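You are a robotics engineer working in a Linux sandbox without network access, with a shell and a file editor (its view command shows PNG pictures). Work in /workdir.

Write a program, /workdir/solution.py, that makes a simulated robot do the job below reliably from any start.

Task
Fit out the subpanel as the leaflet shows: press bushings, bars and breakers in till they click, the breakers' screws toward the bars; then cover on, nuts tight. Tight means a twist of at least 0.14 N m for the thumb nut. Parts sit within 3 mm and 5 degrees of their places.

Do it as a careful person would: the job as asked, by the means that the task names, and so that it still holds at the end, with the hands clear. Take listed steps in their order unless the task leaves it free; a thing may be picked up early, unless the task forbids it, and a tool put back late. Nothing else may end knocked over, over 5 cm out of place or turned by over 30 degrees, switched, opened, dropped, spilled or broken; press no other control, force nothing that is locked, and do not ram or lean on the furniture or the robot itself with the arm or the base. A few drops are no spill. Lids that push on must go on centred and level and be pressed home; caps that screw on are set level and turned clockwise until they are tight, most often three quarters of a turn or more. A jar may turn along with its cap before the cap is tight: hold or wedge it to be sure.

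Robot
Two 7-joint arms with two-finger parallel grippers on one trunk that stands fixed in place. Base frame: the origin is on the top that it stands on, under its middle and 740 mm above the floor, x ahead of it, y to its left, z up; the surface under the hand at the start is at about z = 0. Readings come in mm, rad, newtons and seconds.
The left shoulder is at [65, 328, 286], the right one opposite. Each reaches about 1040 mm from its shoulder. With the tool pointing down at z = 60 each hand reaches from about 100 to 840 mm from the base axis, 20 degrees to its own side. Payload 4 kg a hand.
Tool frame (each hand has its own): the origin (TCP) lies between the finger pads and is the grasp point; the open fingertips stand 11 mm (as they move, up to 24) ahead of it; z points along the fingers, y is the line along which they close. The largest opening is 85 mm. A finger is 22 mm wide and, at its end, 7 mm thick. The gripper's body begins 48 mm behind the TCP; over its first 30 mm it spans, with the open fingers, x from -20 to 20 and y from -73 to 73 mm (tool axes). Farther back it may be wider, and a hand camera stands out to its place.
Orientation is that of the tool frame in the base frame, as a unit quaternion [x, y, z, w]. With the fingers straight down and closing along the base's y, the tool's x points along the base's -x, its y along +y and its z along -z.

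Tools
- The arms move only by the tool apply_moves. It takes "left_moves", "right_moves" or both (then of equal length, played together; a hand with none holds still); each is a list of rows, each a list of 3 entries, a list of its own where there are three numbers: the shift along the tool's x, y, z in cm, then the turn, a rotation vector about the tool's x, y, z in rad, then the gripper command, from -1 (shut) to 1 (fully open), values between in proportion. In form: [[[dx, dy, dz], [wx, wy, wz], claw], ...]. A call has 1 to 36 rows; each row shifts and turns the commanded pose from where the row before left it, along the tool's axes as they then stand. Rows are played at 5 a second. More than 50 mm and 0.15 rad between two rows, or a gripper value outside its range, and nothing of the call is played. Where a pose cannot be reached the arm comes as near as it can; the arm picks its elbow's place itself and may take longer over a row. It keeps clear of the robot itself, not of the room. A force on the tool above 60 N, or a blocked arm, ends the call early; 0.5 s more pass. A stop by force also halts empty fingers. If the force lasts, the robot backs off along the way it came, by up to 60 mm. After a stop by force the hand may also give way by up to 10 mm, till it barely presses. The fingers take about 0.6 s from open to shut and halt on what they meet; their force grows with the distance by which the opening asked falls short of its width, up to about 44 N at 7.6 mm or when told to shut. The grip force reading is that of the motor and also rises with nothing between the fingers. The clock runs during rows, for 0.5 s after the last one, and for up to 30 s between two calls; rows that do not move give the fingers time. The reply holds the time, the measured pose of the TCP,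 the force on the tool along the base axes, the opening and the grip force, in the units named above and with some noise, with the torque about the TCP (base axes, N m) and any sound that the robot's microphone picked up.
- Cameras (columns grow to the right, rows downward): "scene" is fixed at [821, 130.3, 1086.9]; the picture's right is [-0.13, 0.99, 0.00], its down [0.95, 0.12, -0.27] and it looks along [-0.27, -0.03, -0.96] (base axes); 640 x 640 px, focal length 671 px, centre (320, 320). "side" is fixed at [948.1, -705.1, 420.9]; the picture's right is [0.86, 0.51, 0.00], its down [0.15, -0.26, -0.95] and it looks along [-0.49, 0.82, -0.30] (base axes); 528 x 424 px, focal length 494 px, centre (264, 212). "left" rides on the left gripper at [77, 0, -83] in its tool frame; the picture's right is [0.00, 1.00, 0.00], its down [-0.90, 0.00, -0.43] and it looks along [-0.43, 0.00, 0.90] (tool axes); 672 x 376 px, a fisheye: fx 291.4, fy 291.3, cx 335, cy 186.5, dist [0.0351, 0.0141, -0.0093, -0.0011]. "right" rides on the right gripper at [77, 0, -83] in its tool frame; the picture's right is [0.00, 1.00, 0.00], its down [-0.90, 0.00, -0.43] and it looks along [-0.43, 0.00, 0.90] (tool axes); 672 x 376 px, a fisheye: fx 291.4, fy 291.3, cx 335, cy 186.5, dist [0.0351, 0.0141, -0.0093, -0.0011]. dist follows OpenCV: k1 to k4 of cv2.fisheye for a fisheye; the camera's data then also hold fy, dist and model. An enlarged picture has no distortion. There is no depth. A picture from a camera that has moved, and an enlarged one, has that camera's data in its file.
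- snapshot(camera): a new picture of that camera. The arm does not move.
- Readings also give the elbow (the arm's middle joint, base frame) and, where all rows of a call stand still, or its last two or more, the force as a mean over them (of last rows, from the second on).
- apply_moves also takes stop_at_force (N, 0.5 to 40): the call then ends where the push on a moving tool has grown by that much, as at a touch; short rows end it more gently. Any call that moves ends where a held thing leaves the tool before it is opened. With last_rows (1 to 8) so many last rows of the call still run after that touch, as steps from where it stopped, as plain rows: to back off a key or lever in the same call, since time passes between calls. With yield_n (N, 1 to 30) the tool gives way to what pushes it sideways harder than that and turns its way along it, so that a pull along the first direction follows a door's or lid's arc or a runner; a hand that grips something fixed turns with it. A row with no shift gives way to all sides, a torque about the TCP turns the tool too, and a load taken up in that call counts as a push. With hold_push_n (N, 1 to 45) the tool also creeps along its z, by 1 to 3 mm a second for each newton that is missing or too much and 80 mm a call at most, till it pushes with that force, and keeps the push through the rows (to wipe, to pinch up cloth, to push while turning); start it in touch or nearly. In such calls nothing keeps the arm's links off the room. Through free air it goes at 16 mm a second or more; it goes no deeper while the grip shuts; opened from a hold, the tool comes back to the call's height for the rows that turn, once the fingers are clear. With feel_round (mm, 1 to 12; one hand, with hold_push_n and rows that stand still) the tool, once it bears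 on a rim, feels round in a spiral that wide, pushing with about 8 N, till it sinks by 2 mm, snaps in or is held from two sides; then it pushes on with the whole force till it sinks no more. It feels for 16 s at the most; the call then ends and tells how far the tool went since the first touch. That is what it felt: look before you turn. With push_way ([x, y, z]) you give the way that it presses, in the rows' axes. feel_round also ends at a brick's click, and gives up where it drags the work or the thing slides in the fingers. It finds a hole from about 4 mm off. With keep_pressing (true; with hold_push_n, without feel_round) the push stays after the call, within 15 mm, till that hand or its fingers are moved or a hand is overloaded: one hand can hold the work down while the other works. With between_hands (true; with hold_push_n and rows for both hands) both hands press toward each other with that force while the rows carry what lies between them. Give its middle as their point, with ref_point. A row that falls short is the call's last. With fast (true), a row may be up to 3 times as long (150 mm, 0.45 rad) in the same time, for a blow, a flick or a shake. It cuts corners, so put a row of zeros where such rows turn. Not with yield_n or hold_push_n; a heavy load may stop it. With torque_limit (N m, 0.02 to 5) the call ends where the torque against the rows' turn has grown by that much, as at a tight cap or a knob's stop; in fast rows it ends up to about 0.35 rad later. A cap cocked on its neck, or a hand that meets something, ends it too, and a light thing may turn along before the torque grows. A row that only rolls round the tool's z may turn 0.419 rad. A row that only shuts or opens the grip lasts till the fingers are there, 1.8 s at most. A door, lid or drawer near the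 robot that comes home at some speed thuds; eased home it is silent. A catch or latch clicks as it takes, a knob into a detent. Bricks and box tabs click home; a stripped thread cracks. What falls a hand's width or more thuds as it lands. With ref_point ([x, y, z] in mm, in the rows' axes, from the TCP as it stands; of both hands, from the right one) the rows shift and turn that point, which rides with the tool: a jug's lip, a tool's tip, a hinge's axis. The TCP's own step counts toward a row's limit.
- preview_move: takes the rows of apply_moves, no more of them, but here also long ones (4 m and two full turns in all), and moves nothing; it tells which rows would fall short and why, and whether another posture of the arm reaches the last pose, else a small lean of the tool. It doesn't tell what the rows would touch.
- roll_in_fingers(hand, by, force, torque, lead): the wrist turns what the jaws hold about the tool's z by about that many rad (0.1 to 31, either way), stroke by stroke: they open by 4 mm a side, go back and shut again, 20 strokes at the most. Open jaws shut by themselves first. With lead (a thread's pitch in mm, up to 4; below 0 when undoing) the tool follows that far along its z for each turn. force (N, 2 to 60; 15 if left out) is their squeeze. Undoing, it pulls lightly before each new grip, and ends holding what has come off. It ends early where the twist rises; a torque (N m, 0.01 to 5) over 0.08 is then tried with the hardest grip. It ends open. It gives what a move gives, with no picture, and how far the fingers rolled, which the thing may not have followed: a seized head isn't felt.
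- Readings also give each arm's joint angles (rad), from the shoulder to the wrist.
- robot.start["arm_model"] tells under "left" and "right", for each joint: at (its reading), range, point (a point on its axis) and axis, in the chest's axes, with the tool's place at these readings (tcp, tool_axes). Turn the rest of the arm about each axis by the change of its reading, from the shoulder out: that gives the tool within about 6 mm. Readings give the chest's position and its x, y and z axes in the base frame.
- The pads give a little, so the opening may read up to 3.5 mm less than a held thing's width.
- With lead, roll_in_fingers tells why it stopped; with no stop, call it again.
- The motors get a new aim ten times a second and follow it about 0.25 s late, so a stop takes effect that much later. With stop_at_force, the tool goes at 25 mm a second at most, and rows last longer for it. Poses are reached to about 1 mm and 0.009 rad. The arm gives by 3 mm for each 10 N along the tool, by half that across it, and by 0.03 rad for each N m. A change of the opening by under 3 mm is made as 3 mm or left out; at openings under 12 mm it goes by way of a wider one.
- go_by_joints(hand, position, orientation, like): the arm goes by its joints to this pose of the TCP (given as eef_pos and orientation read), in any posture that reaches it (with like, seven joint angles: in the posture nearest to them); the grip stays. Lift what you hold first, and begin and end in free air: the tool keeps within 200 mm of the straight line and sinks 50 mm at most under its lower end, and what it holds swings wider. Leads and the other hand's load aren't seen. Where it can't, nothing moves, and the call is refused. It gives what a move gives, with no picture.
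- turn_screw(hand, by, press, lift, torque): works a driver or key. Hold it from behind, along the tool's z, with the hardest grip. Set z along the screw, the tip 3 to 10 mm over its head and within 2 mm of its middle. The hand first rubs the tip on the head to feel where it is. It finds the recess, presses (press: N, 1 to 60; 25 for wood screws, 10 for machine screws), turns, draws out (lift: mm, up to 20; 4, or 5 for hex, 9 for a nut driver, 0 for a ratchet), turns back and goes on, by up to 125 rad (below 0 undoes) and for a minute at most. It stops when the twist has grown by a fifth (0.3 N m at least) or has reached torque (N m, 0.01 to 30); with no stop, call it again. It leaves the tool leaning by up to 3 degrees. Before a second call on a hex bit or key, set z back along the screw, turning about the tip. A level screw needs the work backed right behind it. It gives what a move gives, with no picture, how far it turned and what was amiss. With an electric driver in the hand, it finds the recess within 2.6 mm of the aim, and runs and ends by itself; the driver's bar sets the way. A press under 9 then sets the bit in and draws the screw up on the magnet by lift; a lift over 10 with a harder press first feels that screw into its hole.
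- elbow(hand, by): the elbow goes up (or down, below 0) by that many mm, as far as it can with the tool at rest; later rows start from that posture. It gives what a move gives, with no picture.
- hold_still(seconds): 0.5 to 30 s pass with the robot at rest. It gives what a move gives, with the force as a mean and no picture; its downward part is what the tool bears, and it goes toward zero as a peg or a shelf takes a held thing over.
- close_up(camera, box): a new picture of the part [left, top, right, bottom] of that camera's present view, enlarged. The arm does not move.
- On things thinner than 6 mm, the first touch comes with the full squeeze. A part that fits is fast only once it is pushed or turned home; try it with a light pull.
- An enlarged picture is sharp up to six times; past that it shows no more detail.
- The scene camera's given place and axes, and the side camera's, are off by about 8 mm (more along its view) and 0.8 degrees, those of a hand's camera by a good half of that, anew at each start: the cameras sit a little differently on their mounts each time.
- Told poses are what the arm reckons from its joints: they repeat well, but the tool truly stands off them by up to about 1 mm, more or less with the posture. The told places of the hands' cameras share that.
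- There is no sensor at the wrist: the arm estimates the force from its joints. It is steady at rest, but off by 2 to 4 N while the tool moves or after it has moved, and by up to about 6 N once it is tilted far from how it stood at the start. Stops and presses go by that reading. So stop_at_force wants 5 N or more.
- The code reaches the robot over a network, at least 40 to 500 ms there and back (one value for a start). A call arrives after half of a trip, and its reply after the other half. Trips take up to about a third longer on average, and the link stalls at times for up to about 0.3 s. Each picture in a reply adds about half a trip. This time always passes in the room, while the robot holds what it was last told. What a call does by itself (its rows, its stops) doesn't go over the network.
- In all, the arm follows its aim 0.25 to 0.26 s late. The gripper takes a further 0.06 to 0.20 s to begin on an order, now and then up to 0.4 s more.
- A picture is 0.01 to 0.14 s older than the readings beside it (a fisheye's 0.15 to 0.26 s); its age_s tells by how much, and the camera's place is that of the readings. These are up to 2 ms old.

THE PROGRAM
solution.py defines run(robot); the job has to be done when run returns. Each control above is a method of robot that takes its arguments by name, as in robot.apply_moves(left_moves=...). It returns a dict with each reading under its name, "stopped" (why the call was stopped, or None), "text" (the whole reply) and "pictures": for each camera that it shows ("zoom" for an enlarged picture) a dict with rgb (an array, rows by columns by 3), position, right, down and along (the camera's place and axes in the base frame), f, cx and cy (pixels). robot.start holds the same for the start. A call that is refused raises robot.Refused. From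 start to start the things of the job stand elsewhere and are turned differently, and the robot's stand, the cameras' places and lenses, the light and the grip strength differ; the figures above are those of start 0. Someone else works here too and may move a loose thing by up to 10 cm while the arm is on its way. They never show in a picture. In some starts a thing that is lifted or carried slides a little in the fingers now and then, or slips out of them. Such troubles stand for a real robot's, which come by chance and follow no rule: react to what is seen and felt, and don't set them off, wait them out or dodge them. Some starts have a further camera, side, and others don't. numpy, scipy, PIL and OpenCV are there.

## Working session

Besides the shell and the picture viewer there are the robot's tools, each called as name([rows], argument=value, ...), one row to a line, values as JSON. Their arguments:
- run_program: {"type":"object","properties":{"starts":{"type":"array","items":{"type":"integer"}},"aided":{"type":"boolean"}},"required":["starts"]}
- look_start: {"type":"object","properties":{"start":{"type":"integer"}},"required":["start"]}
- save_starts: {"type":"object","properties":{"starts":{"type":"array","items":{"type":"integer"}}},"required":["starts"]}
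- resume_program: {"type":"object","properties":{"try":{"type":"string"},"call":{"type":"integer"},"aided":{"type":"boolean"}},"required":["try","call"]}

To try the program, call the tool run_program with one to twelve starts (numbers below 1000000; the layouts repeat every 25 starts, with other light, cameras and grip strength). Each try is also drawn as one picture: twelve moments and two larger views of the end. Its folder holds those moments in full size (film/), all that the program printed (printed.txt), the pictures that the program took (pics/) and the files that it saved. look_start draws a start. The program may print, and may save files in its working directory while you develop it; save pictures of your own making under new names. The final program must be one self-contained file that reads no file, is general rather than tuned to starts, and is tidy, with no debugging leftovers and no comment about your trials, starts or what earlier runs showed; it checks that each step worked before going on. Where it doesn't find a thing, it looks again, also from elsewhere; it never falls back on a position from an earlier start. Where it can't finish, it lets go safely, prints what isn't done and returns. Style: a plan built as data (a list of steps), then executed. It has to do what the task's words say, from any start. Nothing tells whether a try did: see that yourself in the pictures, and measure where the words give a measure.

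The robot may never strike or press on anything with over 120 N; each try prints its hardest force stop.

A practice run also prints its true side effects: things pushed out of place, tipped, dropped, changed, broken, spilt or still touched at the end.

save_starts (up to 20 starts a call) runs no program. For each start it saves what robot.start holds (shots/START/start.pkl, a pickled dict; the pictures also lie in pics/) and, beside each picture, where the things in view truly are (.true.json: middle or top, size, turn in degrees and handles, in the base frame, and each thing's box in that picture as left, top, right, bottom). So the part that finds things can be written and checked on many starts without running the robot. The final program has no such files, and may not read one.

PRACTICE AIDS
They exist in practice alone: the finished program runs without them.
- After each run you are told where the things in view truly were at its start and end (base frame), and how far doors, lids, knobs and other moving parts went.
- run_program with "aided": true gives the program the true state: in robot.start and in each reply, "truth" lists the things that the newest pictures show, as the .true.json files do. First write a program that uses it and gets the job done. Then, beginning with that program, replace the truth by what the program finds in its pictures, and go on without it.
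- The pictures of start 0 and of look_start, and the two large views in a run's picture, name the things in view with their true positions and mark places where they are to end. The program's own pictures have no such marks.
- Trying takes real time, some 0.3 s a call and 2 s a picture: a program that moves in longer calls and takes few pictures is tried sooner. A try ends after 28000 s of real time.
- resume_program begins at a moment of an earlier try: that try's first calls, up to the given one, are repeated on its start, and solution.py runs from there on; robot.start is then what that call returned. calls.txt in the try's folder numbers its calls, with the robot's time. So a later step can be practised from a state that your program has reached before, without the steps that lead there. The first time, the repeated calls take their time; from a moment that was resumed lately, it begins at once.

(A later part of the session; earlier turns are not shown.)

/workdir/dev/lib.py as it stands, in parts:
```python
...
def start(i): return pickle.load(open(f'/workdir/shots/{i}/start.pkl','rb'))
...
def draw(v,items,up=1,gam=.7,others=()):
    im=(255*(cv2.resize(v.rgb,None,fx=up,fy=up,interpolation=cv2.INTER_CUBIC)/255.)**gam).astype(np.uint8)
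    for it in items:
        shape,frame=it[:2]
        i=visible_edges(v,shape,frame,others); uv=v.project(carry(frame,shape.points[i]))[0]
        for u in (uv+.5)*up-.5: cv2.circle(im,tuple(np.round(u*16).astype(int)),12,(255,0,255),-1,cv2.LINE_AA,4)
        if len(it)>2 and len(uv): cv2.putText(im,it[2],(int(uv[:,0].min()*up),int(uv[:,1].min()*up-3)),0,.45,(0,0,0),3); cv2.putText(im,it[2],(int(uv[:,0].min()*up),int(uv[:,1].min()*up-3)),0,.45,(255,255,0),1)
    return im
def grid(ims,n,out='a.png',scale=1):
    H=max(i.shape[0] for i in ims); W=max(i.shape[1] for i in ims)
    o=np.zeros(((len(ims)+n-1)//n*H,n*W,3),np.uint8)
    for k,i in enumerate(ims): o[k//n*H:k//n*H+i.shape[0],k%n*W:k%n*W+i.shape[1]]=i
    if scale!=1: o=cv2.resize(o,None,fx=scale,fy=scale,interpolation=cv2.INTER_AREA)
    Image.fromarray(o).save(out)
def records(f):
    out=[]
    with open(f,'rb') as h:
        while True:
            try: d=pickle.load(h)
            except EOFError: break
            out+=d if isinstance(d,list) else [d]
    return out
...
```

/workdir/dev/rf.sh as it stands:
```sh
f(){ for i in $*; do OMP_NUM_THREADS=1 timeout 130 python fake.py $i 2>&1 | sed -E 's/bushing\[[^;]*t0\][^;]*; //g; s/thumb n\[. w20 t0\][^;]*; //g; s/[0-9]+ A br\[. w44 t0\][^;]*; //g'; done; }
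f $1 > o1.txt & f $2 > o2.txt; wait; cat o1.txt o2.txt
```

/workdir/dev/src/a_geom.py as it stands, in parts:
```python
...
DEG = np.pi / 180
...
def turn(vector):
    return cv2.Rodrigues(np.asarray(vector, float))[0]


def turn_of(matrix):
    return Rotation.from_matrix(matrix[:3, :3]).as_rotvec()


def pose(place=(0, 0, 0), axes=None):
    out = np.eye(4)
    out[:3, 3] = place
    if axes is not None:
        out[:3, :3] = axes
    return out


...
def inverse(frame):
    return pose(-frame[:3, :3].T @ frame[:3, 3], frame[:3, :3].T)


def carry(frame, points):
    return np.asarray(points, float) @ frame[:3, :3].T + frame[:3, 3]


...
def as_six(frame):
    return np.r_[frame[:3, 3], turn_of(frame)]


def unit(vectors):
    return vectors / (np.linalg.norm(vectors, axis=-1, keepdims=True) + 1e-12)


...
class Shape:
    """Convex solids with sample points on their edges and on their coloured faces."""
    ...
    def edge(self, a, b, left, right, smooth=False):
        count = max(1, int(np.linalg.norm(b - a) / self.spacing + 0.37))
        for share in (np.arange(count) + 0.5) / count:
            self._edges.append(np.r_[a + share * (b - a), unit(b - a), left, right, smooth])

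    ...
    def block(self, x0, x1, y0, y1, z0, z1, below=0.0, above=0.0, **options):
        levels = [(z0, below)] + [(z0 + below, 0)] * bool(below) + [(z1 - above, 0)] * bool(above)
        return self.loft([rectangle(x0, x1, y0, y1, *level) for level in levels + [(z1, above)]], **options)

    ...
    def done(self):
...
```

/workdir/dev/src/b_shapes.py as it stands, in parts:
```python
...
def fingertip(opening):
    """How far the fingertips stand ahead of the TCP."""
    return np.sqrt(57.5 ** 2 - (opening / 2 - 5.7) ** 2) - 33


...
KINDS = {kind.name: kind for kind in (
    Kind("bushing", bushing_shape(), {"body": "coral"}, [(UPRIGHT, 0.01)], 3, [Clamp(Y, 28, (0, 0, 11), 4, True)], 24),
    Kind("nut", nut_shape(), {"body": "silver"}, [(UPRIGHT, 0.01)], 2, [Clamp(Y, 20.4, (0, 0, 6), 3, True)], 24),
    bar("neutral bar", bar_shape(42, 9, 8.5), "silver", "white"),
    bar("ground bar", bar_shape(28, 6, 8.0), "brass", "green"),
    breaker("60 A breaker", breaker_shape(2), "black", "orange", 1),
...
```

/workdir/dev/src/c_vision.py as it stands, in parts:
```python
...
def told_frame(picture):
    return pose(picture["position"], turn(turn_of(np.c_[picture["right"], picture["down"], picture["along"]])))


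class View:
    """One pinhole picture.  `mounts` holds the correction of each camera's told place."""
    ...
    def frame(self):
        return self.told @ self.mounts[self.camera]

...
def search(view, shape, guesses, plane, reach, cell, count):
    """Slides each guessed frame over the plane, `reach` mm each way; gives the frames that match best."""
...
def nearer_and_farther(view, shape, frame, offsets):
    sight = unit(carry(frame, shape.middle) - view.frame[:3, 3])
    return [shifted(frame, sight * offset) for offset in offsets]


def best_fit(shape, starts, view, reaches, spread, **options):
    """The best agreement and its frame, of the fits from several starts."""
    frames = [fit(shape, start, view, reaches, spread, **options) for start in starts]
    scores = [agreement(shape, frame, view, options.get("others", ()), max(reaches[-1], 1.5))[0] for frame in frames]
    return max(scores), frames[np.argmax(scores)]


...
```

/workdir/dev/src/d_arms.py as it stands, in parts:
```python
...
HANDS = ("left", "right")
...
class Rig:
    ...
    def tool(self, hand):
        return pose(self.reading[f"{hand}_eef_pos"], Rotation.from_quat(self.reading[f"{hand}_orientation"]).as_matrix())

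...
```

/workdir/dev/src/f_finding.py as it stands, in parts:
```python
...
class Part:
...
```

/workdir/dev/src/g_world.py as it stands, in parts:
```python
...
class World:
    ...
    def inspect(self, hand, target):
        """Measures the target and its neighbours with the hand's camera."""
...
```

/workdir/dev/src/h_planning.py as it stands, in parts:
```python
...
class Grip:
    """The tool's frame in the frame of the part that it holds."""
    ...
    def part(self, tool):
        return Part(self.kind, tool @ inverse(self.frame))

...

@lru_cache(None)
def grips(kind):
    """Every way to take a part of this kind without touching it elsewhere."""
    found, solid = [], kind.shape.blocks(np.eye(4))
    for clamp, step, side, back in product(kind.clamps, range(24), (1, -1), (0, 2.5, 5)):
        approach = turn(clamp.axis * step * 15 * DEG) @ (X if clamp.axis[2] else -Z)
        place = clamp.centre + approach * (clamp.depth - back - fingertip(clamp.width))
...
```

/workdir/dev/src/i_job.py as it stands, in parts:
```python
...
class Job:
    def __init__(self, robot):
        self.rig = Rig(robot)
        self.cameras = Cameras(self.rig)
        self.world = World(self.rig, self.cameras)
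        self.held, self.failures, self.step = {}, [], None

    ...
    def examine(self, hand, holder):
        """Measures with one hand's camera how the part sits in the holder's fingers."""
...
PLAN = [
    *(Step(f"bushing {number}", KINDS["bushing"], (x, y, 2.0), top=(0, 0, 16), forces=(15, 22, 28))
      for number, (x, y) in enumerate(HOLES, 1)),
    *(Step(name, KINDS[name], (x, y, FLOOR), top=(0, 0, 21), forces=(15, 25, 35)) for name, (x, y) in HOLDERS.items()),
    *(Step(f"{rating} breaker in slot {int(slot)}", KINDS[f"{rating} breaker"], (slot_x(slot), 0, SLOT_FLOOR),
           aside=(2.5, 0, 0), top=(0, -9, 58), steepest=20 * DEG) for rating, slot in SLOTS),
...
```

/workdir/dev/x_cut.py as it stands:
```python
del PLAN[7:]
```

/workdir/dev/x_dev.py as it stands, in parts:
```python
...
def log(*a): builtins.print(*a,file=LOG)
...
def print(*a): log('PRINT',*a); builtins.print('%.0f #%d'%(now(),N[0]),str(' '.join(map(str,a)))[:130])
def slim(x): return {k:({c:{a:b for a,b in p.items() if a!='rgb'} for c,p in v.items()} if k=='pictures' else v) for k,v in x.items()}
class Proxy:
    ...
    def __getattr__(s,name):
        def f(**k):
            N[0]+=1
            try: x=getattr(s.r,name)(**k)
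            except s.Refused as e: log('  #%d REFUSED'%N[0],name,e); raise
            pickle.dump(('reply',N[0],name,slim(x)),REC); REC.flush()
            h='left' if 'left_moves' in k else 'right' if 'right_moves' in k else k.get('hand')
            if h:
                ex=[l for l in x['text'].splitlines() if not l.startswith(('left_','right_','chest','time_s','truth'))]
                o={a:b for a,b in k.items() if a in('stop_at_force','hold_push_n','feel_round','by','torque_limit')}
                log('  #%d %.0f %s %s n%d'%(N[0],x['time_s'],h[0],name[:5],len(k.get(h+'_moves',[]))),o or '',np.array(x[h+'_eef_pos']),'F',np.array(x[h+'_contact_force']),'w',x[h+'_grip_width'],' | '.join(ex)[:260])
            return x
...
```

```bash
cd /workdir/runs
grep -v '^  #' 014_start0/log.txt | cut -c1-170
```

```text
=== bushing 1 at 77 s, #29, real 151
@29 survey cpu26 missing []
      new leafle [183. -28. 134.] up[0 8 5] yaw0 s0.57
      new cover [ 454. -201.   37.] up[ 0  0 10] yaw90 s0.84
      new 60 A b [389. 356.  47.] up[ 0  0 10] yaw-0 s0.81
      new 15 A b [514. 331.  47.] up[ 0  0 10] yaw-0 s0.83
      new 15 A b [389. 221.  47.] up[ 0  0 10] yaw-0 s0.82
      new 15 A b [514. 276.  47.] up[ 0  0 10] yaw-0 s0.75
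      new 20 A b [495. 468.  12.] up[10  0  0] yaw6 s0.65
      new 20 A b [286. 310.  20.] up[10 -1 -2] yaw92 s0.61
      new 30 A b [514. 221.  47.] up[ 0  0 10] yaw-0 s0.58
      new neutra [609. 256.  24.] up[ 0  0 10] yaw180 s0.60
      new ground [647. 372.  21.] up[ 0 10 -1] yaw128 s0.89
      new bushin [ 626. -116.   22.] up[ 0  0 10] yaw0 s0.71
      new bushin [620. -37.  22.] up[ 0  0 10] yaw-0 s0.70
      new bushin [609.  11.  22.] up[ 0  0 10] yaw2 s0.69
      new nut [609. 178.  19.] up[ 0  0 10] yaw0 s0.70
      new nut [602.  80.  19.] up[ 0  0 10] yaw-0 s0.65
      new tray [ 18. 138.  13.] up[ 0  0 10] yaw86 s0.46
@38 next_pick cpu1 right w28 tilt0 cost5.6 bushin [ 626. -116.   22.] up[ 0  0 10] yaw0 s0.71
@40 inspect cpu0 bushin [ 627. -116.   22.] up[ 0  0 10] yaw-1 s0.78 moved [ 0.7 -1.5  0.1] [ 0.   0.  -0.8]
PRINT bushing 1: the right hand shut to 0.0 mm, not on the bushing
=== bushing 1 at 137 s, #53, real 283
@53 survey cpu1 missing []
      new leafle [186. -24. 134.] up[0 9 5] yaw2 s0.67
      new bushin [ 614. -179.   22.] up[ 0  0 10] yaw-0 s0.72
      gone leafle [183. -28. 134.] up[0 8 5] yaw0 s0.57
@62 next_pick cpu1 right w28 tilt0 cost5.6 bushin [ 614. -179.   22.] up[ 0  0 10] yaw-0 s0.72
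@64 inspect cpu0 bushin [ 616. -178.   22.] up[ 0  0 10] yaw1 s0.81 moved [ 0.3 -1.5  0. ] [ 0.  -0.   1.2]
@74 examine cpu0 bushing [-1.1 -0.1  2.2] [0.  0.6 0. ]
@75 measure_panel cpu0 [ 1.  -0.9  0.6] [-0.1 -0.   0.1]
@81 lower cpu0 2.7
@88 in_place cpu0 True
=== bushing 2 at 182 s, #89, real 379
@91 survey cpu1 missing []
@97 next_pick cpu1 left w28 tilt0 cost3.5 bushin [609.  11.  22.] up[ 0  0 10] yaw2 s0.69
@98 inspect cpu0 bushin [609.  11.  22.] up[ 0  0 10] yaw4 s0.76 moved [-0.5 -0.   0.1] [0.  0.  1.9]
@108 examine cpu0 bushing [-0.8 -0.4  1.7] [ 0.   0.3 -0. ]
@109 measure_panel cpu0 [-0.4  0.6 -0.1] [-0.1 -0.1 -0.2]
@115 lower cpu0 2.6
@118 in_place cpu0 True
=== bushing 3 at 226 s, #119, real 465
@120 survey cpu1 missing []
@126 next_pick cpu1 right w28 tilt0 cost3.7 bushin [620. -37.  22.] up[ 0  0 10] yaw-0 s0.70
@127 inspect cpu0 bushin [621. -37.  22.] up[ 0  0 10] yaw-2 s0.83 moved [ 0.5 -1.7  0.1] [ 0.  -0.  -1.7]
@137 examine cpu0 bushing [-1.6 -1.1  2.2] [0.1 0.2 0. ]
@138 measure_panel cpu0 [ 0.8 -1.   0.4] [-0.  -0.   0.1]
@144 lower cpu0 2.5
@150 in_place cpu0 True
=== neutral bar at 271 s, #151, real 577
@153 survey cpu1 missing []
@159 next_pick cpu1 left w12 tilt0 cost3.4 neutra [609. 256.  24.] up[ 0  0 10] yaw180 s0.60
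@160 inspect cpu0 neutra [608. 247.   9.] up[ 2  0 10] yaw-179 s0.74 moved [ 11.   -0.9 -14.9] [  0.3 -11.7   0.6]
@170 examine cpu0 neutral bar [ 0.9  0.2 -2.1] [ 0.1 -1.   0.3]
@171 measure_panel cpu0 [-0.2  0.6 -0. ] [ 0.  -0.1 -0.2]
@177 lower cpu0 -5.3
@186 in_place cpu0 True
PRINT The neutral bar was pressed hard, but no click was heard.
=== ground bar at 330 s, #193, real 730
@194 survey cpu1 missing []
@200 next_pick cpu4 left w56 tilt4 cost8.2 ground [647. 372.  21.] up[ 0 10 -1] yaw128 s0.89
@201 inspect cpu0 ground [647. 372.  21.] up[ 0 10 -1] yaw128 s0.88 moved [ 0.7  0.  -0.2] [0. 0. 0.]
@214 examine cpu0 ground bar [-1.5  2.5 -2.1] [0.9 1.3 0.4]
@225 examine cpu0 ground bar [2.9 0.4 2.9] [-0.3 -2.3 -0. ]
@226 measure_panel cpu0 [-0.3 -0.7  0.1] [-0.1 -0.   0.1]
@224 bring_home TROUBLE the ground bar sits badly in the right hand
PRINT ground bar: the ground bar sits badly in the right hand
@230 lower cpu0 2.1
=== ground bar at 415 s, #235, real 876
@235 survey cpu1 missing []
@241 next_pick cpu0 left w12 tilt0 cost3.6 ground [584. -40.  26.] up[ 0  0 10] yaw-0 s0.64
@244 inspect cpu0 ground [583. -40.  24.] up[ 0  0 10] yaw-0 s0.83 moved [-0.1  0.8 -2. ] [ 0.1  0.1 -0.2]
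@254 examine cpu0 ground bar [1.  0.8 3.6] [-0.7 -1.3 -0.2]
@255 measure_panel cpu0 [-0.4  0.7 -0.2] [-0.1 -0.1 -0.2]
@253 bring_home TROUBLE the ground bar sits badly in the left hand
PRINT ground bar: the ground bar sits badly in the left hand
@259 lower cpu0 3.2
=== ground bar at 458 s, #263, real 945
@263 survey cpu1 missing []
@269 next_pick cpu0 left w12 tilt0 cost3.7 ground [604. 261.  27.] up[ 0  0 10] yaw0 s0.50
@271 inspect cpu0 ground [603. 260.  24.] up[ 0  0 10] yaw0 s0.83 moved [-1.2  0.3 -3.1] [-0.1 -0.1 -0.1]
@281 examine cpu0 ground bar [-1.5 -0.3 -0.9] [-0.2  1.  -0.3]
@282 measure_panel cpu0 [-0.5  0.6 -0.2] [-0.1 -0.1 -0.3]
@288 lower cpu0 0.8
@296 in_place cpu0 True
=== 60 A breaker in slot 1 at 496 s, #297, real 1033
@299 survey cpu0 missing []
@305 next_pick cpu1 left w44 tilt0 cost3.2 60 A b [389. 356.  47.] up[ 0  0 10] yaw-0 s0.83
@306 inspect cpu1 60 A b [389. 355.  46.] up[ 0  0 10] yaw-0 s0.75 moved [-0.6  0.5 -0.3] [-0.   0.4  0.1]
@316 examine cpu0 60 A breaker [-1.   1.3 -2.2] [0.2 0.4 0. ]
@317 measure_panel cpu0 [-0.4  0.7  0. ] [ 0.  -0.1 -0.1]
@323 lower cpu0 -0.8
@332 in_place cpu0 True
=== 20 A breaker in slot 3 at 545 s, #333, real 1138
@335 survey cpu0 missing []
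@340 next_pick cpu3 left w72 tilt0 cost8.5 20 A b [495. 468.  12.] up[10  0  0] yaw6 s0.64
@341 inspect cpu0 20 A b [496. 467.  12.] up[10  0  0] yaw-132 s0.65 moved [-0.2 -0.3 -0.5] [ 0.6  0.1 -0. ]
@352 examine cpu0 20 A breaker [ 1.8 -0.6 -2. ] [-0.  -0.8  0.2]
@363 examine cpu0 20 A breaker [ 0.4 -0.6 -0.1] [ 0.1 -0.2  0. ]
@364 measure_panel cpu0 [ 0.3 -1.5  0.3] [-0.  -0.1  0.2]
@370 lower cpu0 -0.2
@375 in_place cpu0 True
PRINT The subpanel is fitted out.
```

```bash
cd /workdir/runs; sed -n '/^@3[0-9] next_pick/,/=== bushing 2/p' 014_start0/log.txt | grep -v '^      ' | cut -c1-200 | head -60
```

```text
@38 next_pick cpu1 right w28 tilt0 cost5.6 bushin [ 626. -116.   22.] up[ 0  0 10] yaw0 s0.71
  #39 114 r apply n22  [ 624.8 -115.8  140.6] F [-0.3 -0.4  0.3] w 44.5 right joints allow a turn about the tool's z of: [2.094, -4.887]
  #40 115 r apply n1  [ 625.  -115.9  137.3] F [-0.5 -0.5  0.1] w 44.5 right joints allow a turn about the tool's z of: [2.094, -4.887]
@40 inspect cpu0 bushin [ 627. -116.   22.] up[ 0  0 10] yaw-1 s0.78 moved [ 0.7 -1.5  0.1] [ 0.   0.  -0.8]
  #42 118 r apply n1  [ 627.2 -115.8  140.6] F [-0.8 -1.  -1.4] w 44.5 right joints allow a turn about the tool's z of: [2.094, -4.887]
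  #43 119 r apply n2  [ 627.9 -115.4   79.9] F [ 0.1 -0.1 -0.7] w 44.5 right joints allow a turn about the tool's z of: [2.269, -4.887]
  #44 120 r apply n1  [ 626.9 -116.    80. ] F [ 0.3 -0.6 -1.3] w 44.5 right joints allow a turn about the tool's z of: [2.269, -4.887]
  #45 121 r apply n1  [ 627.  -115.2   79.9] F [ 0.2 -1.  -1. ] w 44.5 right joints allow a turn about the tool's z of: [2.269, -4.887]
  #46 122 r apply n1  [ 626.9 -115.8   80.3] F [ 0.1 -0.6 -0.8] w 44.5 right joints allow a turn about the tool's z of: [2.269, -4.887]
  #47 124 r apply n7 {'stop_at_force': 10} [ 626.6 -116.2   49.3] F [ 0.5  0.1 -1.3] w 44.5 right joints allow a turn about the tool's z of: [2.269, -4.887]
  #48 125 r apply n1  [ 627.5 -115.7   50.2] F [ 0.2  0.  -1.1] w 0.0 right joints allow a turn about the tool's z of: [2.269, -4.887]
  #49 127 r apply n1  [ 627.5 -115.6   50.1] F [ 0.2  0.1 -1.1] w 44.5 right joints allow a turn about the tool's z of: [2.269, -4.887]
  #50 128 r apply n2  [ 626.9 -116.2   80. ] F [ 0.1 -1.2 -1.6] w 44.5 right joints allow a turn about the tool's z of: [2.269, -4.887]
PRINT bushing 1: the right hand shut to 0.0 mm, not on the bushing
  #51 129 r apply n3  [ 626.4 -116.1  139.9] F [-0.3 -0.2 -1.5] w 44.5 right joints allow a turn about the tool's z of: [2.094, -4.887]
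  #52 135 r apply n22  [ 244.6 -721.5  348. ] F [ 0.6  0.2 -0.9] w 44.5 right joints allow a turn about the tool's z of: [4.014, -2.967]
  #53 137 r apply n1  [ 242.1 -720.5  349.6] F [ 0.5 -0.5 -1.4] w 44.5 right joints allow a turn about the tool's z of: [4.014, -2.967]
=== bushing 1 at 137 s, #53, real 283
@53 survey cpu1 missing []
@62 next_pick cpu1 right w28 tilt0 cost5.6 bushin [ 614. -179.   22.] up[ 0  0 10] yaw-0 s0.72
  #63 148 r apply n19  [ 612.4 -180.8  135.6] F [-0.8 -0.4 -0.7] w 44.5 right joints allow a turn about the tool's z of: [2.793, -4.363]
  #64 149 r apply n1  [ 614.5 -176.7  137.2] F [ 0.3 -0.8 -1.1] w 44.5 right joints allow a turn about the tool's z of: [2.793, -4.363]
@64 inspect cpu0 bushin [ 616. -178.   22.] up[ 0  0 10] yaw1 s0.81 moved [ 0.3 -1.5  0. ] [ 0.  -0.   1.2]
  #66 152 r apply n1  [ 615.9 -179.   139.1] F [-0.1 -0.8 -1.3] w 44.5 right joints allow a turn about the tool's z of: [2.793, -4.363]
  #67 153 r apply n2  [ 616.4 -178.9   79.6] F [ 0.  -1.  -0.2] w 44.5 right joints allow a turn about the tool's z of: [2.967, -4.363]
  #68 154 r apply n1  [ 614.8 -177.6   80.4] F [ 0.2 -0.4 -1. ] w 44.5 right joints allow a turn about the tool's z of: [2.967, -4.363]
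  #69 154 r apply n1  [ 616.1 -178.6   79.3] F [-0.6 -0.6 -0.8] w 44.5 right joints allow a turn about the tool's z of: [2.967, -4.363]
  #70 155 r apply n1  [ 616.  -178.8   80.6] F [-0.2 -0.4 -0.5] w 44.5 right joints allow a turn about the tool's z of: [2.967, -4.363]
  #71 158 r apply n7 {'stop_at_force': 10} [ 615.6 -178.8   49.1] F [-0.3 -1.7 -1.1] w 44.5 right joints allow a turn about the tool's z of: [2.967, -4.363]
  #72 159 r apply n1  [ 615.9 -178.7   50. ] F [-0.4  0.  -1.3] w 26.9 right joints allow a turn about the tool's z of: [2.967, -4.363]
  #73 161 r apply n4  [ 615.7 -178.7  135.7] F [-0.5  0.9 -1.3] w 26.9 right joints allow a turn about the tool's z of: [2.793, -4.363]
  #74 164 r apply n12  [365.8 -24.5 122.3] F [-0.4  0.1 -1.1] w 26.9 right joints allow a turn about the tool's z of: [3.316, -4.887]
@74 examine cpu0 bushing [-1.1 -0.1  2.2] [0.  0.6 0. ]
@75 measure_panel cpu0 [ 1.  -0.9  0.6] [-0.1 -0.   0.1]
  #77 166 r apply n1  [366.9 -24.1 120. ] F [-0.7  0.1 -0.9] w 26.9 right joints allow a turn about the tool's z of: [3.316, -4.887]
  #78 169 r apply n12 {'stop_at_force': 10} [366.4 -24.1  62. ] F [ 0.2  0.  -0.6] w 26.9 right joints allow a turn about the tool's z of: [3.316, -4.887]
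  #79 170 r apply n1  [366.4 -23.9  62.5] F [ 0.3 -0.1 -0.6] w 26.9 right joints allow a turn about the tool's z of: [3.316, -4.887]
  #80 171 r apply n1  [365.  -22.6  62.5] F [ 0.2  0.  -0.6] w 26.9 right joints allow a turn about the tool's z of: [3.316, -4.887]
  #81 172 r apply n1  [366.3 -24.1  62.4] F [-0.1  0.1 -0.4] w 26.9 right joints allow a turn about the tool's z of: [3.316, -4.887]
  #82 174 r apply n7 {'stop_at_force': 7} [367.6 -24.5  52.9] F [-1.  -0.7 -0.6] w 26.5 right joints allow a turn about the tool's z of: [3.316, -4.887] | stopped in row 6 (right hand): the force on t
@81 lower cpu0 2.7
  #83 175 r apply n4 {'hold_push_n': 15} [368.1 -24.1  52.6] F [-2.7 -5.4 16.1] w 26.5 right joints allow a turn about the tool's z of: [3.316, -4.887]
  #84 177 r apply n4 {'hold_push_n': 22} [368.  -24.8  51.7] F [-3.3 -5.8 20.5] w 26.1 right joints allow a turn about the tool's z of: [3.316, -4.887] | heard: snap
  #85 178 r apply n1  [368.1 -24.9  51.7] F [-1.2 -3.9 10.6] w 26.1 right joints allow a turn about the tool's z of: [3.316, -4.887]
  #86 179 r apply n1  [368.1 -24.9  51.7] F [ 0.2 -2.7  3.9] w 26.1 right joints allow a turn about the tool's z of: [3.316, -4.887]
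  #87 180 r apply n1  [368.2 -24.9  51.6] F [-0.7  0.  -1.3] w 37.8 right joints allow a turn about the tool's z of: [3.316, -4.887]
  #88 182 r apply n3  [367.3 -23.8 119.8] F [ 0.5  0.  -1.4] w 37.8 right joints allow a turn about the tool's z of: [3.316, -4.887]
@88 in_place cpu0 True
=== bushing 2 at 182 s, #89, real 379
```

```bash
cd /workdir/dev; cat > rp.py <<'E'
"""Replays recorded moments: job=at(run,n,name) gives a Job whose robot answers with the recorded replies from call n+1."""
from lib import *
import lib
np.set_printoptions(precision=1)
_C={}
def rec(run):
    if run not in _C:
        R=records(f'../runs/{run}/rec.pkl'); _C[run]=(R[0][2],{r[1]:r for r in R if r[0]=='reply'},[r for r in R if r[0]=='state'])
    return _C[run]
def reply(run,n):
    x=dict(rec(run)[1][n][3]); x['pictures']={c:dict(p,rgb=np.array(Image.open(f'../runs/{run}/pics/{n:03d}_{c}.png').convert('RGB'))) for c,p in x.get('pictures',{}).items()}
    return x
class Replay:
    class Refused(Exception): pass
    def __init__(s,run,n): s.run,s.n,s.start=run,n,rec(run)[0]
    def __getattr__(s,name):
        def f(**k):
            s.n+=1; assert rec(s.run)[1][s.n][2]==name,(name,s.n); return reply(s.run,s.n)
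        return f
def moments(run,name): return [r[1] for r in rec(run)[2] if r[2]==name]
def at(run,n,name):
    _,_,_,args,s=[r for r in rec(run)[2] if r[1]==n and r[2]==name][-1]; j=Job(Replay(run,n)); W=j.world
    W.loose=[Part(KINDS[k],f,c) for k,f,c in s['loose']]; W.ghosts=list(s['ghosts']); W.seats=[(KINDS[k],f) for k,f in s['seats']]; W.panel,W.bench=s['panel'],s['bench']
    j.cameras.mounts.update(s['mounts']); j.held={h:Grip(KINDS[k],f,w,st) for h,(k,f,w,st) in s['held'].items()}
    j.step=next((p for p in PLAN if p.name==s['step']),None); j.failures=list(s['failures']); j.rig.asked=dict(s['asked']); j.rig.reading=s['reading']
    j.args=[W.loose[a[1]] if isinstance(a,tuple) and a[0]=='part' else KINDS[a[1]] if isinstance(a,tuple) and a[0]=='kind' else a for a in args]
    look=j.cameras.look; j.views=[]
    j.cameras.look=lambda *a:(j.views.append(look(*a)),j.views[-1])[1]
    return j
def diff(a,b): v=as_six(inverse(a)@b); return '%s %s'%(v[:3],v[3:]/DEG)
E
cat > t17.py <<'E'
from rp import *
ims=[]; run='014_start0'
j=at(run,160,'inspect'); j.world.inspect(*j.args); p=j.args[1]; ims.append(draw(j.views[0],[(p.kind.shape,p.frame,'inspect')]))
for n in (170,74,225,254,316):
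    j=at(run,n,'examine'); j.examine(*j.args); h=j.args[1]; p=j.held[h].part(j.rig.tool(h)); ims.append(draw(j.views[0],[(p.kind.shape,p.frame,str(n))]))
grid(ims,3,scale=.75)
print(reply(run,161).get('truth'))
E
OMP_NUM_THREADS=1 python t17.py | cut -c1-1500
```

```text
Traceback (most recent call last):
  File "/workdir/dev/t17.py", line 3, in <module>
    j=at(run,160,'inspect'); j.world.inspect(*j.args); p=j.args[1]; ims.append(draw(j.views[0],[(p.kind.shape,p.frame,'inspect')]))
                             ~~~~~~~~~~~~~~~^^^^^^^^^
  File "/workdir/dev/src/g_world.py", line 114, in inspect
    view = self.cameras.look(hand, ball(target.middle, target.kind.shape.radius + 45))
  File "/workdir/dev/rp.py", line 28, in <lambda>
    j.cameras.look=lambda *a:(j.views.append(look(*a)),j.views[-1])[1]
                                             ~~~~^^^^
  File "/workdir/dev/src/e_cameras.py", line 32, in look
    reply = self.rig.call("close_up", camera=camera, box=[int(v) for v in np.r_[centre - half, centre + half]])
  File "/workdir/dev/src/d_arms.py", line 127, in call
    reply = getattr(self.robot, name)(**arguments)
  File "/workdir/dev/rp.py", line 18, in f
    s.n+=1; assert rec(s.run)[1][s.n][2]==name,(name,s.n); return reply(s.run,s.n)
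                                                                  ~~~~~^^^^^^^^^^^
  File "/workdir/dev/rp.py", line 11, in reply
    x=dict(rec(run)[1][n][3]); x['pictures']={c:dict(p,rgb=np.array(Image.open(f'../runs/{run}/pics/{n:03d}_{c}.png').convert('RGB'))) for c,p in x.get('pictures',{}).items()}
                                                                    ~~~~~~~~~~^^^^^^^^^^^^^^^^^^^^^^^^^^^^^^^^^^^^^^^
FileNotFoundError: [Errno 2] No such file or directory: '../runs/014_start0/pics/161_zoom.png'
```

View /workdir/dev/a.png

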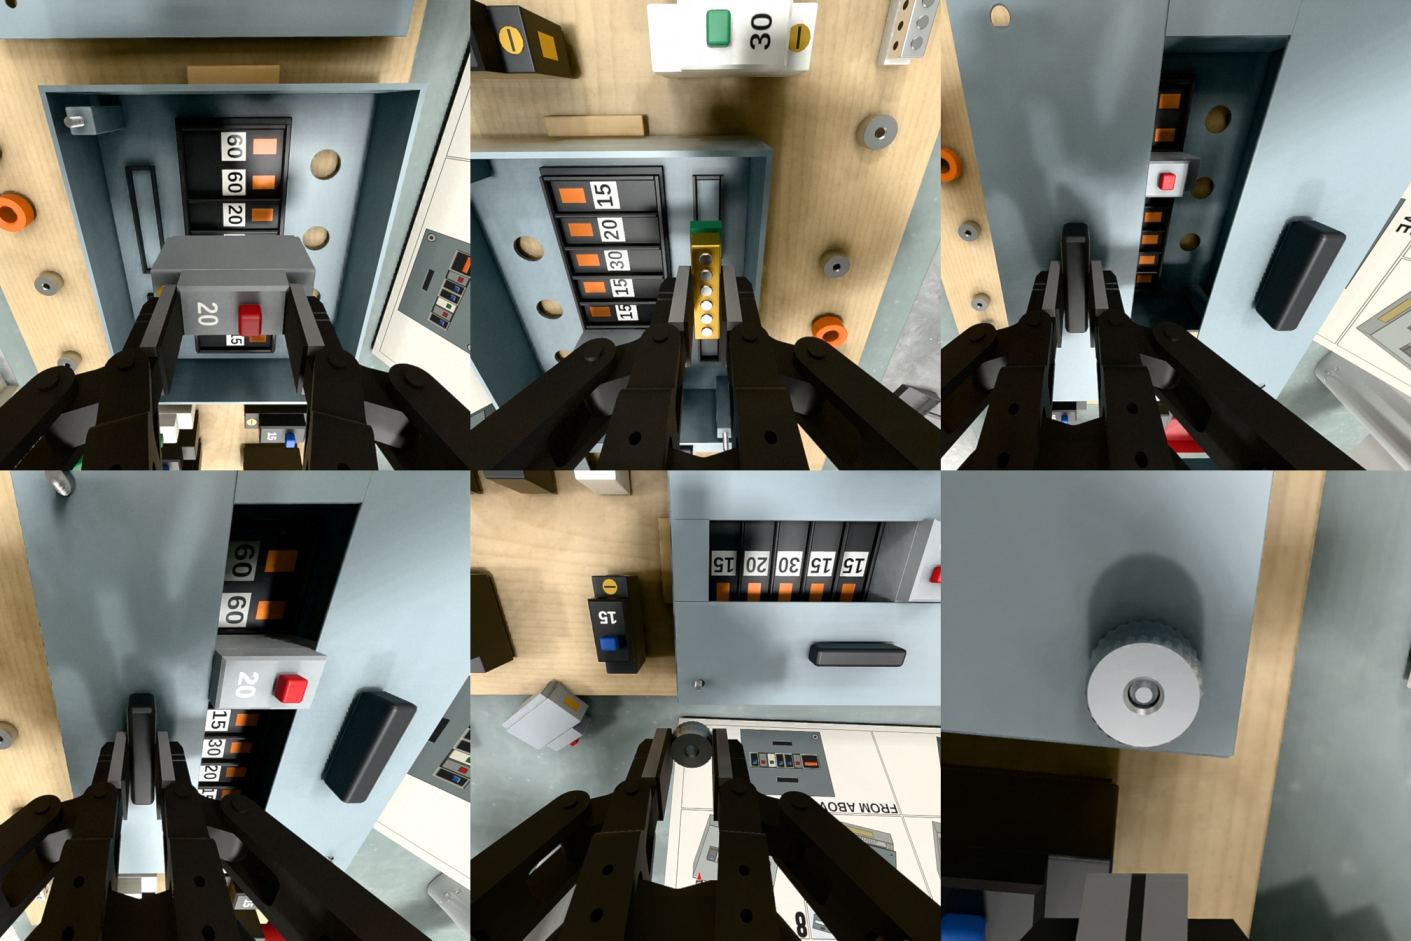

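```bash
cd /workdir/dev; ls ../runs/014_start0/pics | grep png | tr '\n' ' ' | cut -c1-1500; echo; python - <<'E'
from rp import *
R=rec('014_start0')[1]; print([n for n in R if R[n][3].get('pictures')][:60]); print(sum(bool(R[n][3].get('pictures')) for n in R))
E
ls ../runs/014_start0/pics | grep -c png
```

```text
000_left.png 000_right.png 000_scene.png 000_side.png 008_scene.png 009_zoom.png 013_zoom.png 016_zoom.png 021_zoom.png 031_zoom.png 034_zoom.png 036_zoom.png 041_scene.png 042_zoom.png 044_zoom.png 045_zoom.png 046_zoom.png 047_zoom.png 048_zoom.png 049_zoom.png 050_zoom.png 054_zoom.png 070_scene.png 071_zoom.png 072_zoom.png 073_zoom.png 074_zoom.png 075_zoom.png 076_zoom.png 077_zoom.png 078_zoom.png 082_zoom.png 094_zoom.png 095_zoom.png 109_zoom.png 113_zoom.png 114_scene.png 115_zoom.png 116_zoom.png 117_zoom.png 118_zoom.png 120_zoom.png 132_zoom.png 133_zoom.png 143_zoom.png 145_zoom.png 146_scene.png 147_zoom.png 148_zoom.png 149_zoom.png 150_zoom.png 152_zoom.png 163_zoom.png 164_zoom.png 177_zoom.png 181_zoom.png 182_scene.png 183_zoom.png 184_zoom.png 185_zoom.png 186_zoom.png 188_zoom.png 199_zoom.png 200_zoom.png 216_zoom.png 225_zoom.png 226_scene.png 227_zoom.png 228_zoom.png 229_zoom.png 230_zoom.png 232_zoom.png 247_zoom.png 259_zoom.png 260_zoom.png 269_scene.png 270_zoom.png 271_zoom.png 272_zoom.png 273_zoom.png 274_zoom.png 278_zoom.png 289_zoom.png 290_zoom.png 298_scene.png 299_zoom.png 300_zoom.png 301_zoom.png 302_zoom.png 303_zoom.png 306_zoom.png 316_zoom.png 317_zoom.png 332_zoom.png 335_scene.png 336_zoom.png 337_zoom.png 338_zoom.png 339_zoom.png 340_zoom.png 342_zoom.png 352_zoom.png 353_zoom.png 369_zoom.png 372_scene.png 373_zoom.png 374_zoom.png 375_zoom.png 376_zoom.png 378_zoom.png 390_zoom.png 401_zoom.png 402_zoom.png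 414_zoom.png 

[6, 7, 10, 12, 16, 23, 25, 27, 30, 31, 32, 33, 34, 35, 36, 37, 38, 41, 54, 55, 56, 57, 58, 59, 60, 61, 62, 65, 75, 76, 89, 92, 93, 94, 95, 96, 97, 99, 109, 110, 119, 121, 122, 123, 124, 125, 126, 128, 138, 139, 151, 154, 155, 156, 157, 158, 159, 161, 171, 172]
110
114
```

```bash
cd /workdir/dev; python - <<'E'
p='rp.py'; s=open(p).read()
s=s.replace("np.array(Image.open(f'../runs/{run}/pics/{n:03d}_{c}.png').convert('RGB'))","np.array(Image.open(files(run)[n]).convert('RGB'))")
s=s.replace("def reply(run,n):","""@lru_cache(None)
def files(run):
    R=rec(run)[1]; ns=[n for n in R if R[n][3].get('pictures')]
    fs=sorted(glob.glob(f'../runs/{run}/pics/*.png'),key=lambda f:int(os.path.basename(f).split('_')[0])); fs=[f for f in fs if int(os.path.basename(f).split('_')[0])]
    return dict(zip(ns,fs[-len(ns):] if len(fs)>len(ns)+1 else fs))
def reply(run,n):""")
open(p,'w').write(s)
p='x_dev.py'; s=open(p).read()
s=s.replace("name,slim(x)),REC)","name,slim(x),k),REC)").replace("('left_','right_','chest','time_s','truth')","('left','right','chest','time_s','truth')")
open(p,'w').write(s)
E
OMP_NUM_THREADS=1 python t17.py | cut -c1-900
```

```text
[{'name': 'subpanel cover', 'centre': [455.0, -202.0, 36.0], 'size': [250.0, 200.0, 20.0], 'yaw': 180.0, 'tilt': 0, 'foot_top_z': [26.0, 46.0]}, {'name': 'cable bushing', 'centre': [367.0, -25.0, 24.0], 'size': [28.0, 28.0, 16.0], 'yaw': 111.0, 'tilt': 0, 'foot_top_z': [16.0, 32.0]}, {'name': 'cable bushing', 'centre': [367.0, 35.0, 24.0], 'size': [28.0, 28.0, 16.0], 'yaw': 24.0, 'tilt': 0, 'foot_top_z': [16.0, 32.0]}, {'name': 'cable bushing', 'centre': [367.0, 95.0, 24.0], 'size': [28.0, 28.0, 16.0], 'yaw': 69.0, 'tilt': 0, 'foot_top_z': [16.0, 32.0]}, {'name': 'neutral terminal bar', 'centre': [610.0, 255.0, 25.0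], 'size': [84.0, 14.0, 21.0], 'yaw': 90.0, 'tilt': 0, 'foot_top_z': [14.0, 35.0]}, {'name': 'ground terminal bar', 'centre': [648.0, 372.0, 21.0], 'size': [56.0, 14.0, 21.0], 'yaw': -142.0, 'tilt': 94, 'foot_top_z': [13.0, 29.0]}, {'name': 'double breaker', 'centre': [390.0, 
```

View /workdir/dev/a.png

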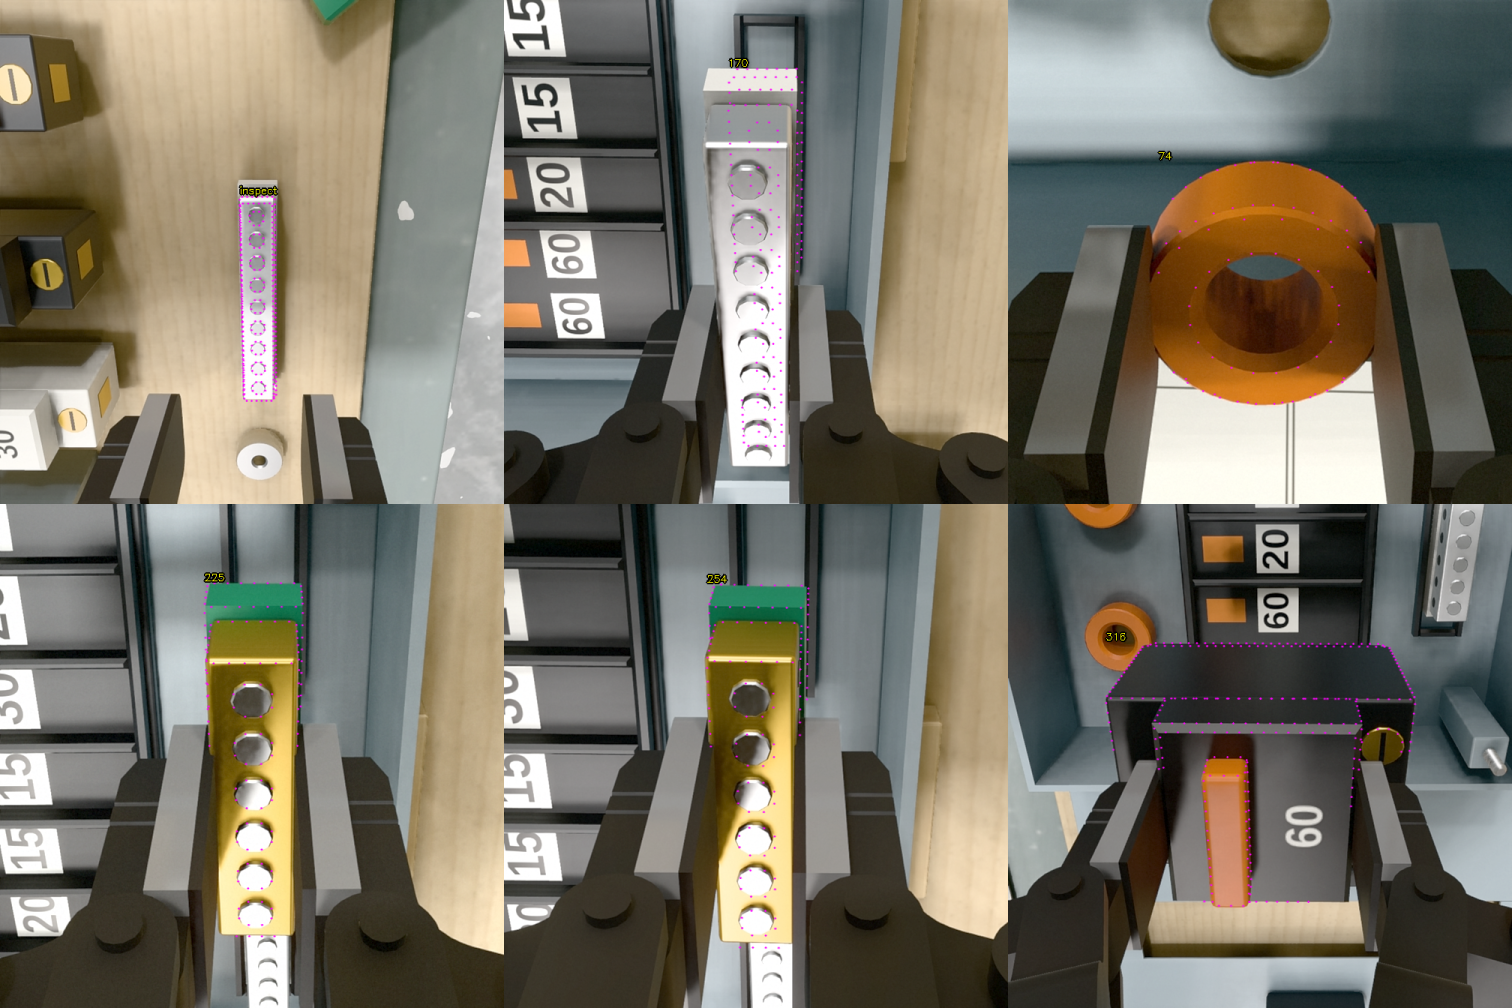

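```bash
cd /workdir/dev; cat > t18.py <<'E'
from lib import *
def pin(p,hand,mounts,S=672,f=620):
    """pinhole view of the fingers from a fisheye picture"""
    T=told_frame(p); R=turn(-X*.12); u,v=np.meshgrid(np.arange(S)+.5-S/2,np.arange(S)+.5-S/2); d=np.stack([u,v,np.full(u.shape,f)],-1)@R.T
    a=np.arctan2(np.hypot(d[...,0],d[...,1]),d[...,2]); r=a*np.polyval([*p['dist'][::-1],1],a**2); px=np.array([p['cx'],p['cy']])-.5+np.array([p['f'],p['fy']])*r[...,None]*unit(d[...,:2])
    A=T[:3,:3]@R; q=dict(rgb=cv2.remap(p['rgb'],px.astype(np.float32),None,cv2.INTER_CUBIC),f=f,cx=S/2,cy=S/2,position=T[:3,3],right=A[:,0],down=A[:,1],along=A[:,2])
    Rm=pose(axes=R); return View(hand,q,{hand:inverse(Rm)@mounts[hand]@Rm})
def pads(w,x=11,y0=1.9,y1=7.5,t=0,l=37.5):
    s=Shape(1.5); tip=fingertip(w)+t
    for side in(1,-1): s.block(-x,x,*sorted((side*(w/2+y0),side*(w/2+y1))),tip-l,tip)
    return s.done()
def load(i,h):
    s=start(i); M,P=pickle.load(open(f'../runs/012_start{i}/cal.pkl','rb'))
    T=pose(s[h+'_eef_pos'],Rotation.from_quat(s[h+'_orientation']).as_matrix()); return pin(s['pictures'][h],h,M),T
if __name__=='__main__':
    ims=[]
    for i,h in((0,'left'),(0,'right'),(4,'left'),(9,'right')):
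        v,T=load(i,h); ims.append(draw(v,[(pads(85),T)],up=1.3)[230:620])
    grid(ims,2)
    print(open('../runs/014_start0/pics/013_zoom.json').read()[:900])
E
OMP_NUM_THREADS=1 python t18.py
```

```text
{"position": [532.5, 96.7, 284.2], "right": [0.5314, -0.8471, -0.0009], "down": [-0.7655, -0.4808, 0.4277], "along": [-0.3627, -0.2265, -0.904], "f": 441.8, "cx": 325.9, "cy": 375.0, "age_s": 0.17}
```

View /workdir/dev/a.png

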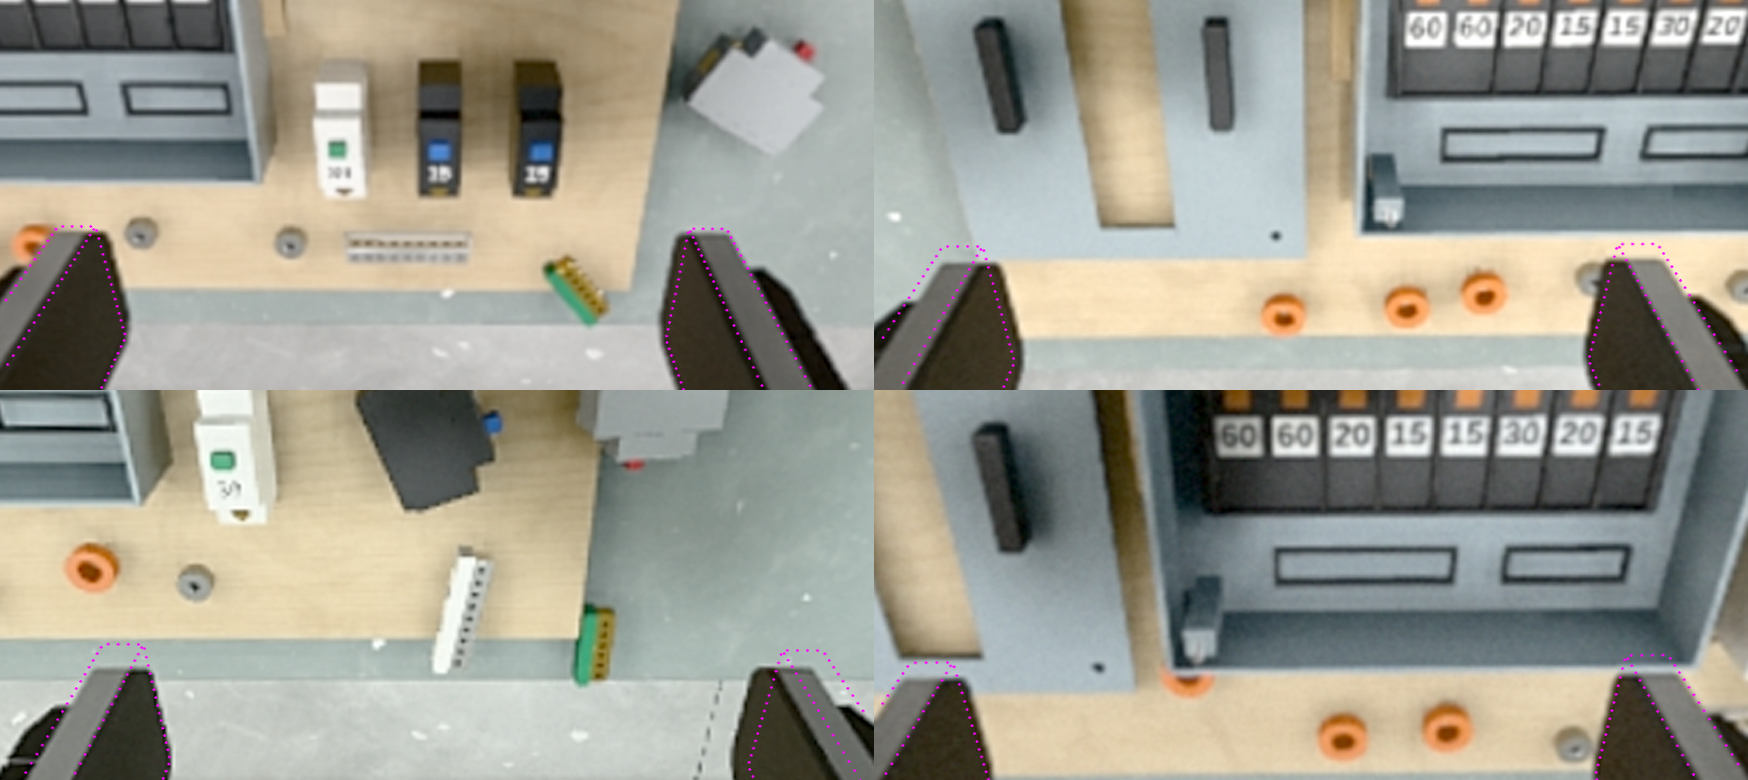

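```bash
cd /workdir/dev; cat > t19.py <<'E'
from t18 import *
def pads(w,x=11,y0=1.3,y1=7.5,t=0,l=37.5):
    s=Shape(1.5); tip=fingertip(w)+t
    for side in(1,-1):
        s.block(-x,x,*sorted((side*w/2,side*(w/2+y1))),tip-l,tip)
        s.edge(np.array([x,side*(w/2+y0),tip-l]),np.array([x,side*(w/2+y0),tip]),X,X)
    return s.done()
def fitp(v,T,sh):
    g=[f for f in nearer_and_farther(v,sh,T,(-9,-6,-3,0,3,6,9))]
    pl=pose(carry(T,sh.middle),v.frame[:3,:3]@np.diag([1,-1,-1.]))
    st=[f for _,f in search(v,sh,g,pl,12,.7,1)]
    return best_fit(sh,st,v,(2,1.5,1,1,.7,.7),(8,8,8,.01,.01,.01))
S=[0,1,2,4,5,6,7,9,12,13,16,17]; V=[load(i,h) for i in S for h in HANDS]
if __name__=='__main__':
  for kw in({},dict(y1=7),dict(y1=8),dict(y0=1),dict(y0=1.7),dict(x=10.6),dict(x=11.4)):
    sh=pads(85,**kw); R=[fitp(v,T,sh) for v,T in V]
    D=np.array([np.r_[carry(inverse(T)@f,sh.middle)-sh.middle,turn_of(inverse(T)@f)*1000] for (s,f),(v,T) in zip(R,V)])
    print(kw,'score %.3f min %.2f'%(np.mean([s for s,_ in R]),min(s for s,_ in R)),D.mean(0),D.std(0))
    if not kw: grid([draw(v,[(sh,f)],up=1.3)[280:620] for (s,f),(v,T) in list(zip(R,V))[::4]],2)
E
OMP_NUM_THREADS=1 python t19.py
```

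```text
{} score 0.695 min 0.59 [ 0.82 -0.27 -0.52 -1.47 -0.53  0.52] [0.92 0.89 0.95 3.16 1.2  3.2 ]
{'y1': 7} score 0.726 min 0.63 [ 0.77 -0.27 -0.45 -1.32 -0.73 -0.06] [0.88 0.88 0.9  3.23 1.5  2.51]
{'y1': 8} score 0.682 min 0.56 [ 0.83 -0.26 -0.46 -1.89 -0.44  0.71] [0.91 0.89 0.85 2.69 1.17 2.88]
{'y0': 1} score 0.691 min 0.59 [ 0.96 -0.3  -0.5  -1.35 -0.12  1.46] [0.95 0.9  0.89 3.27 0.91 3.16]
{'y0': 1.7} score 0.681 min 0.57 [ 0.38 -0.27 -0.42 -1.83 -1.14 -0.5 ] [0.89 0.89 0.78 2.58 1.3  3.22]
{'x': 10.6} score 0.724 min 0.65 [ 1.04 -0.24 -0.28 -0.08 -0.21  1.18] [0.93 0.83 0.7  1.43 0.82 2.55]
{'x': 11.4} score 0.645 min 0.53 [ 0.68 -0.27 -0.34 -1.17 -0.68  0.73] [0.89 0.9  0.66 3.37 1.32 3.62]
```

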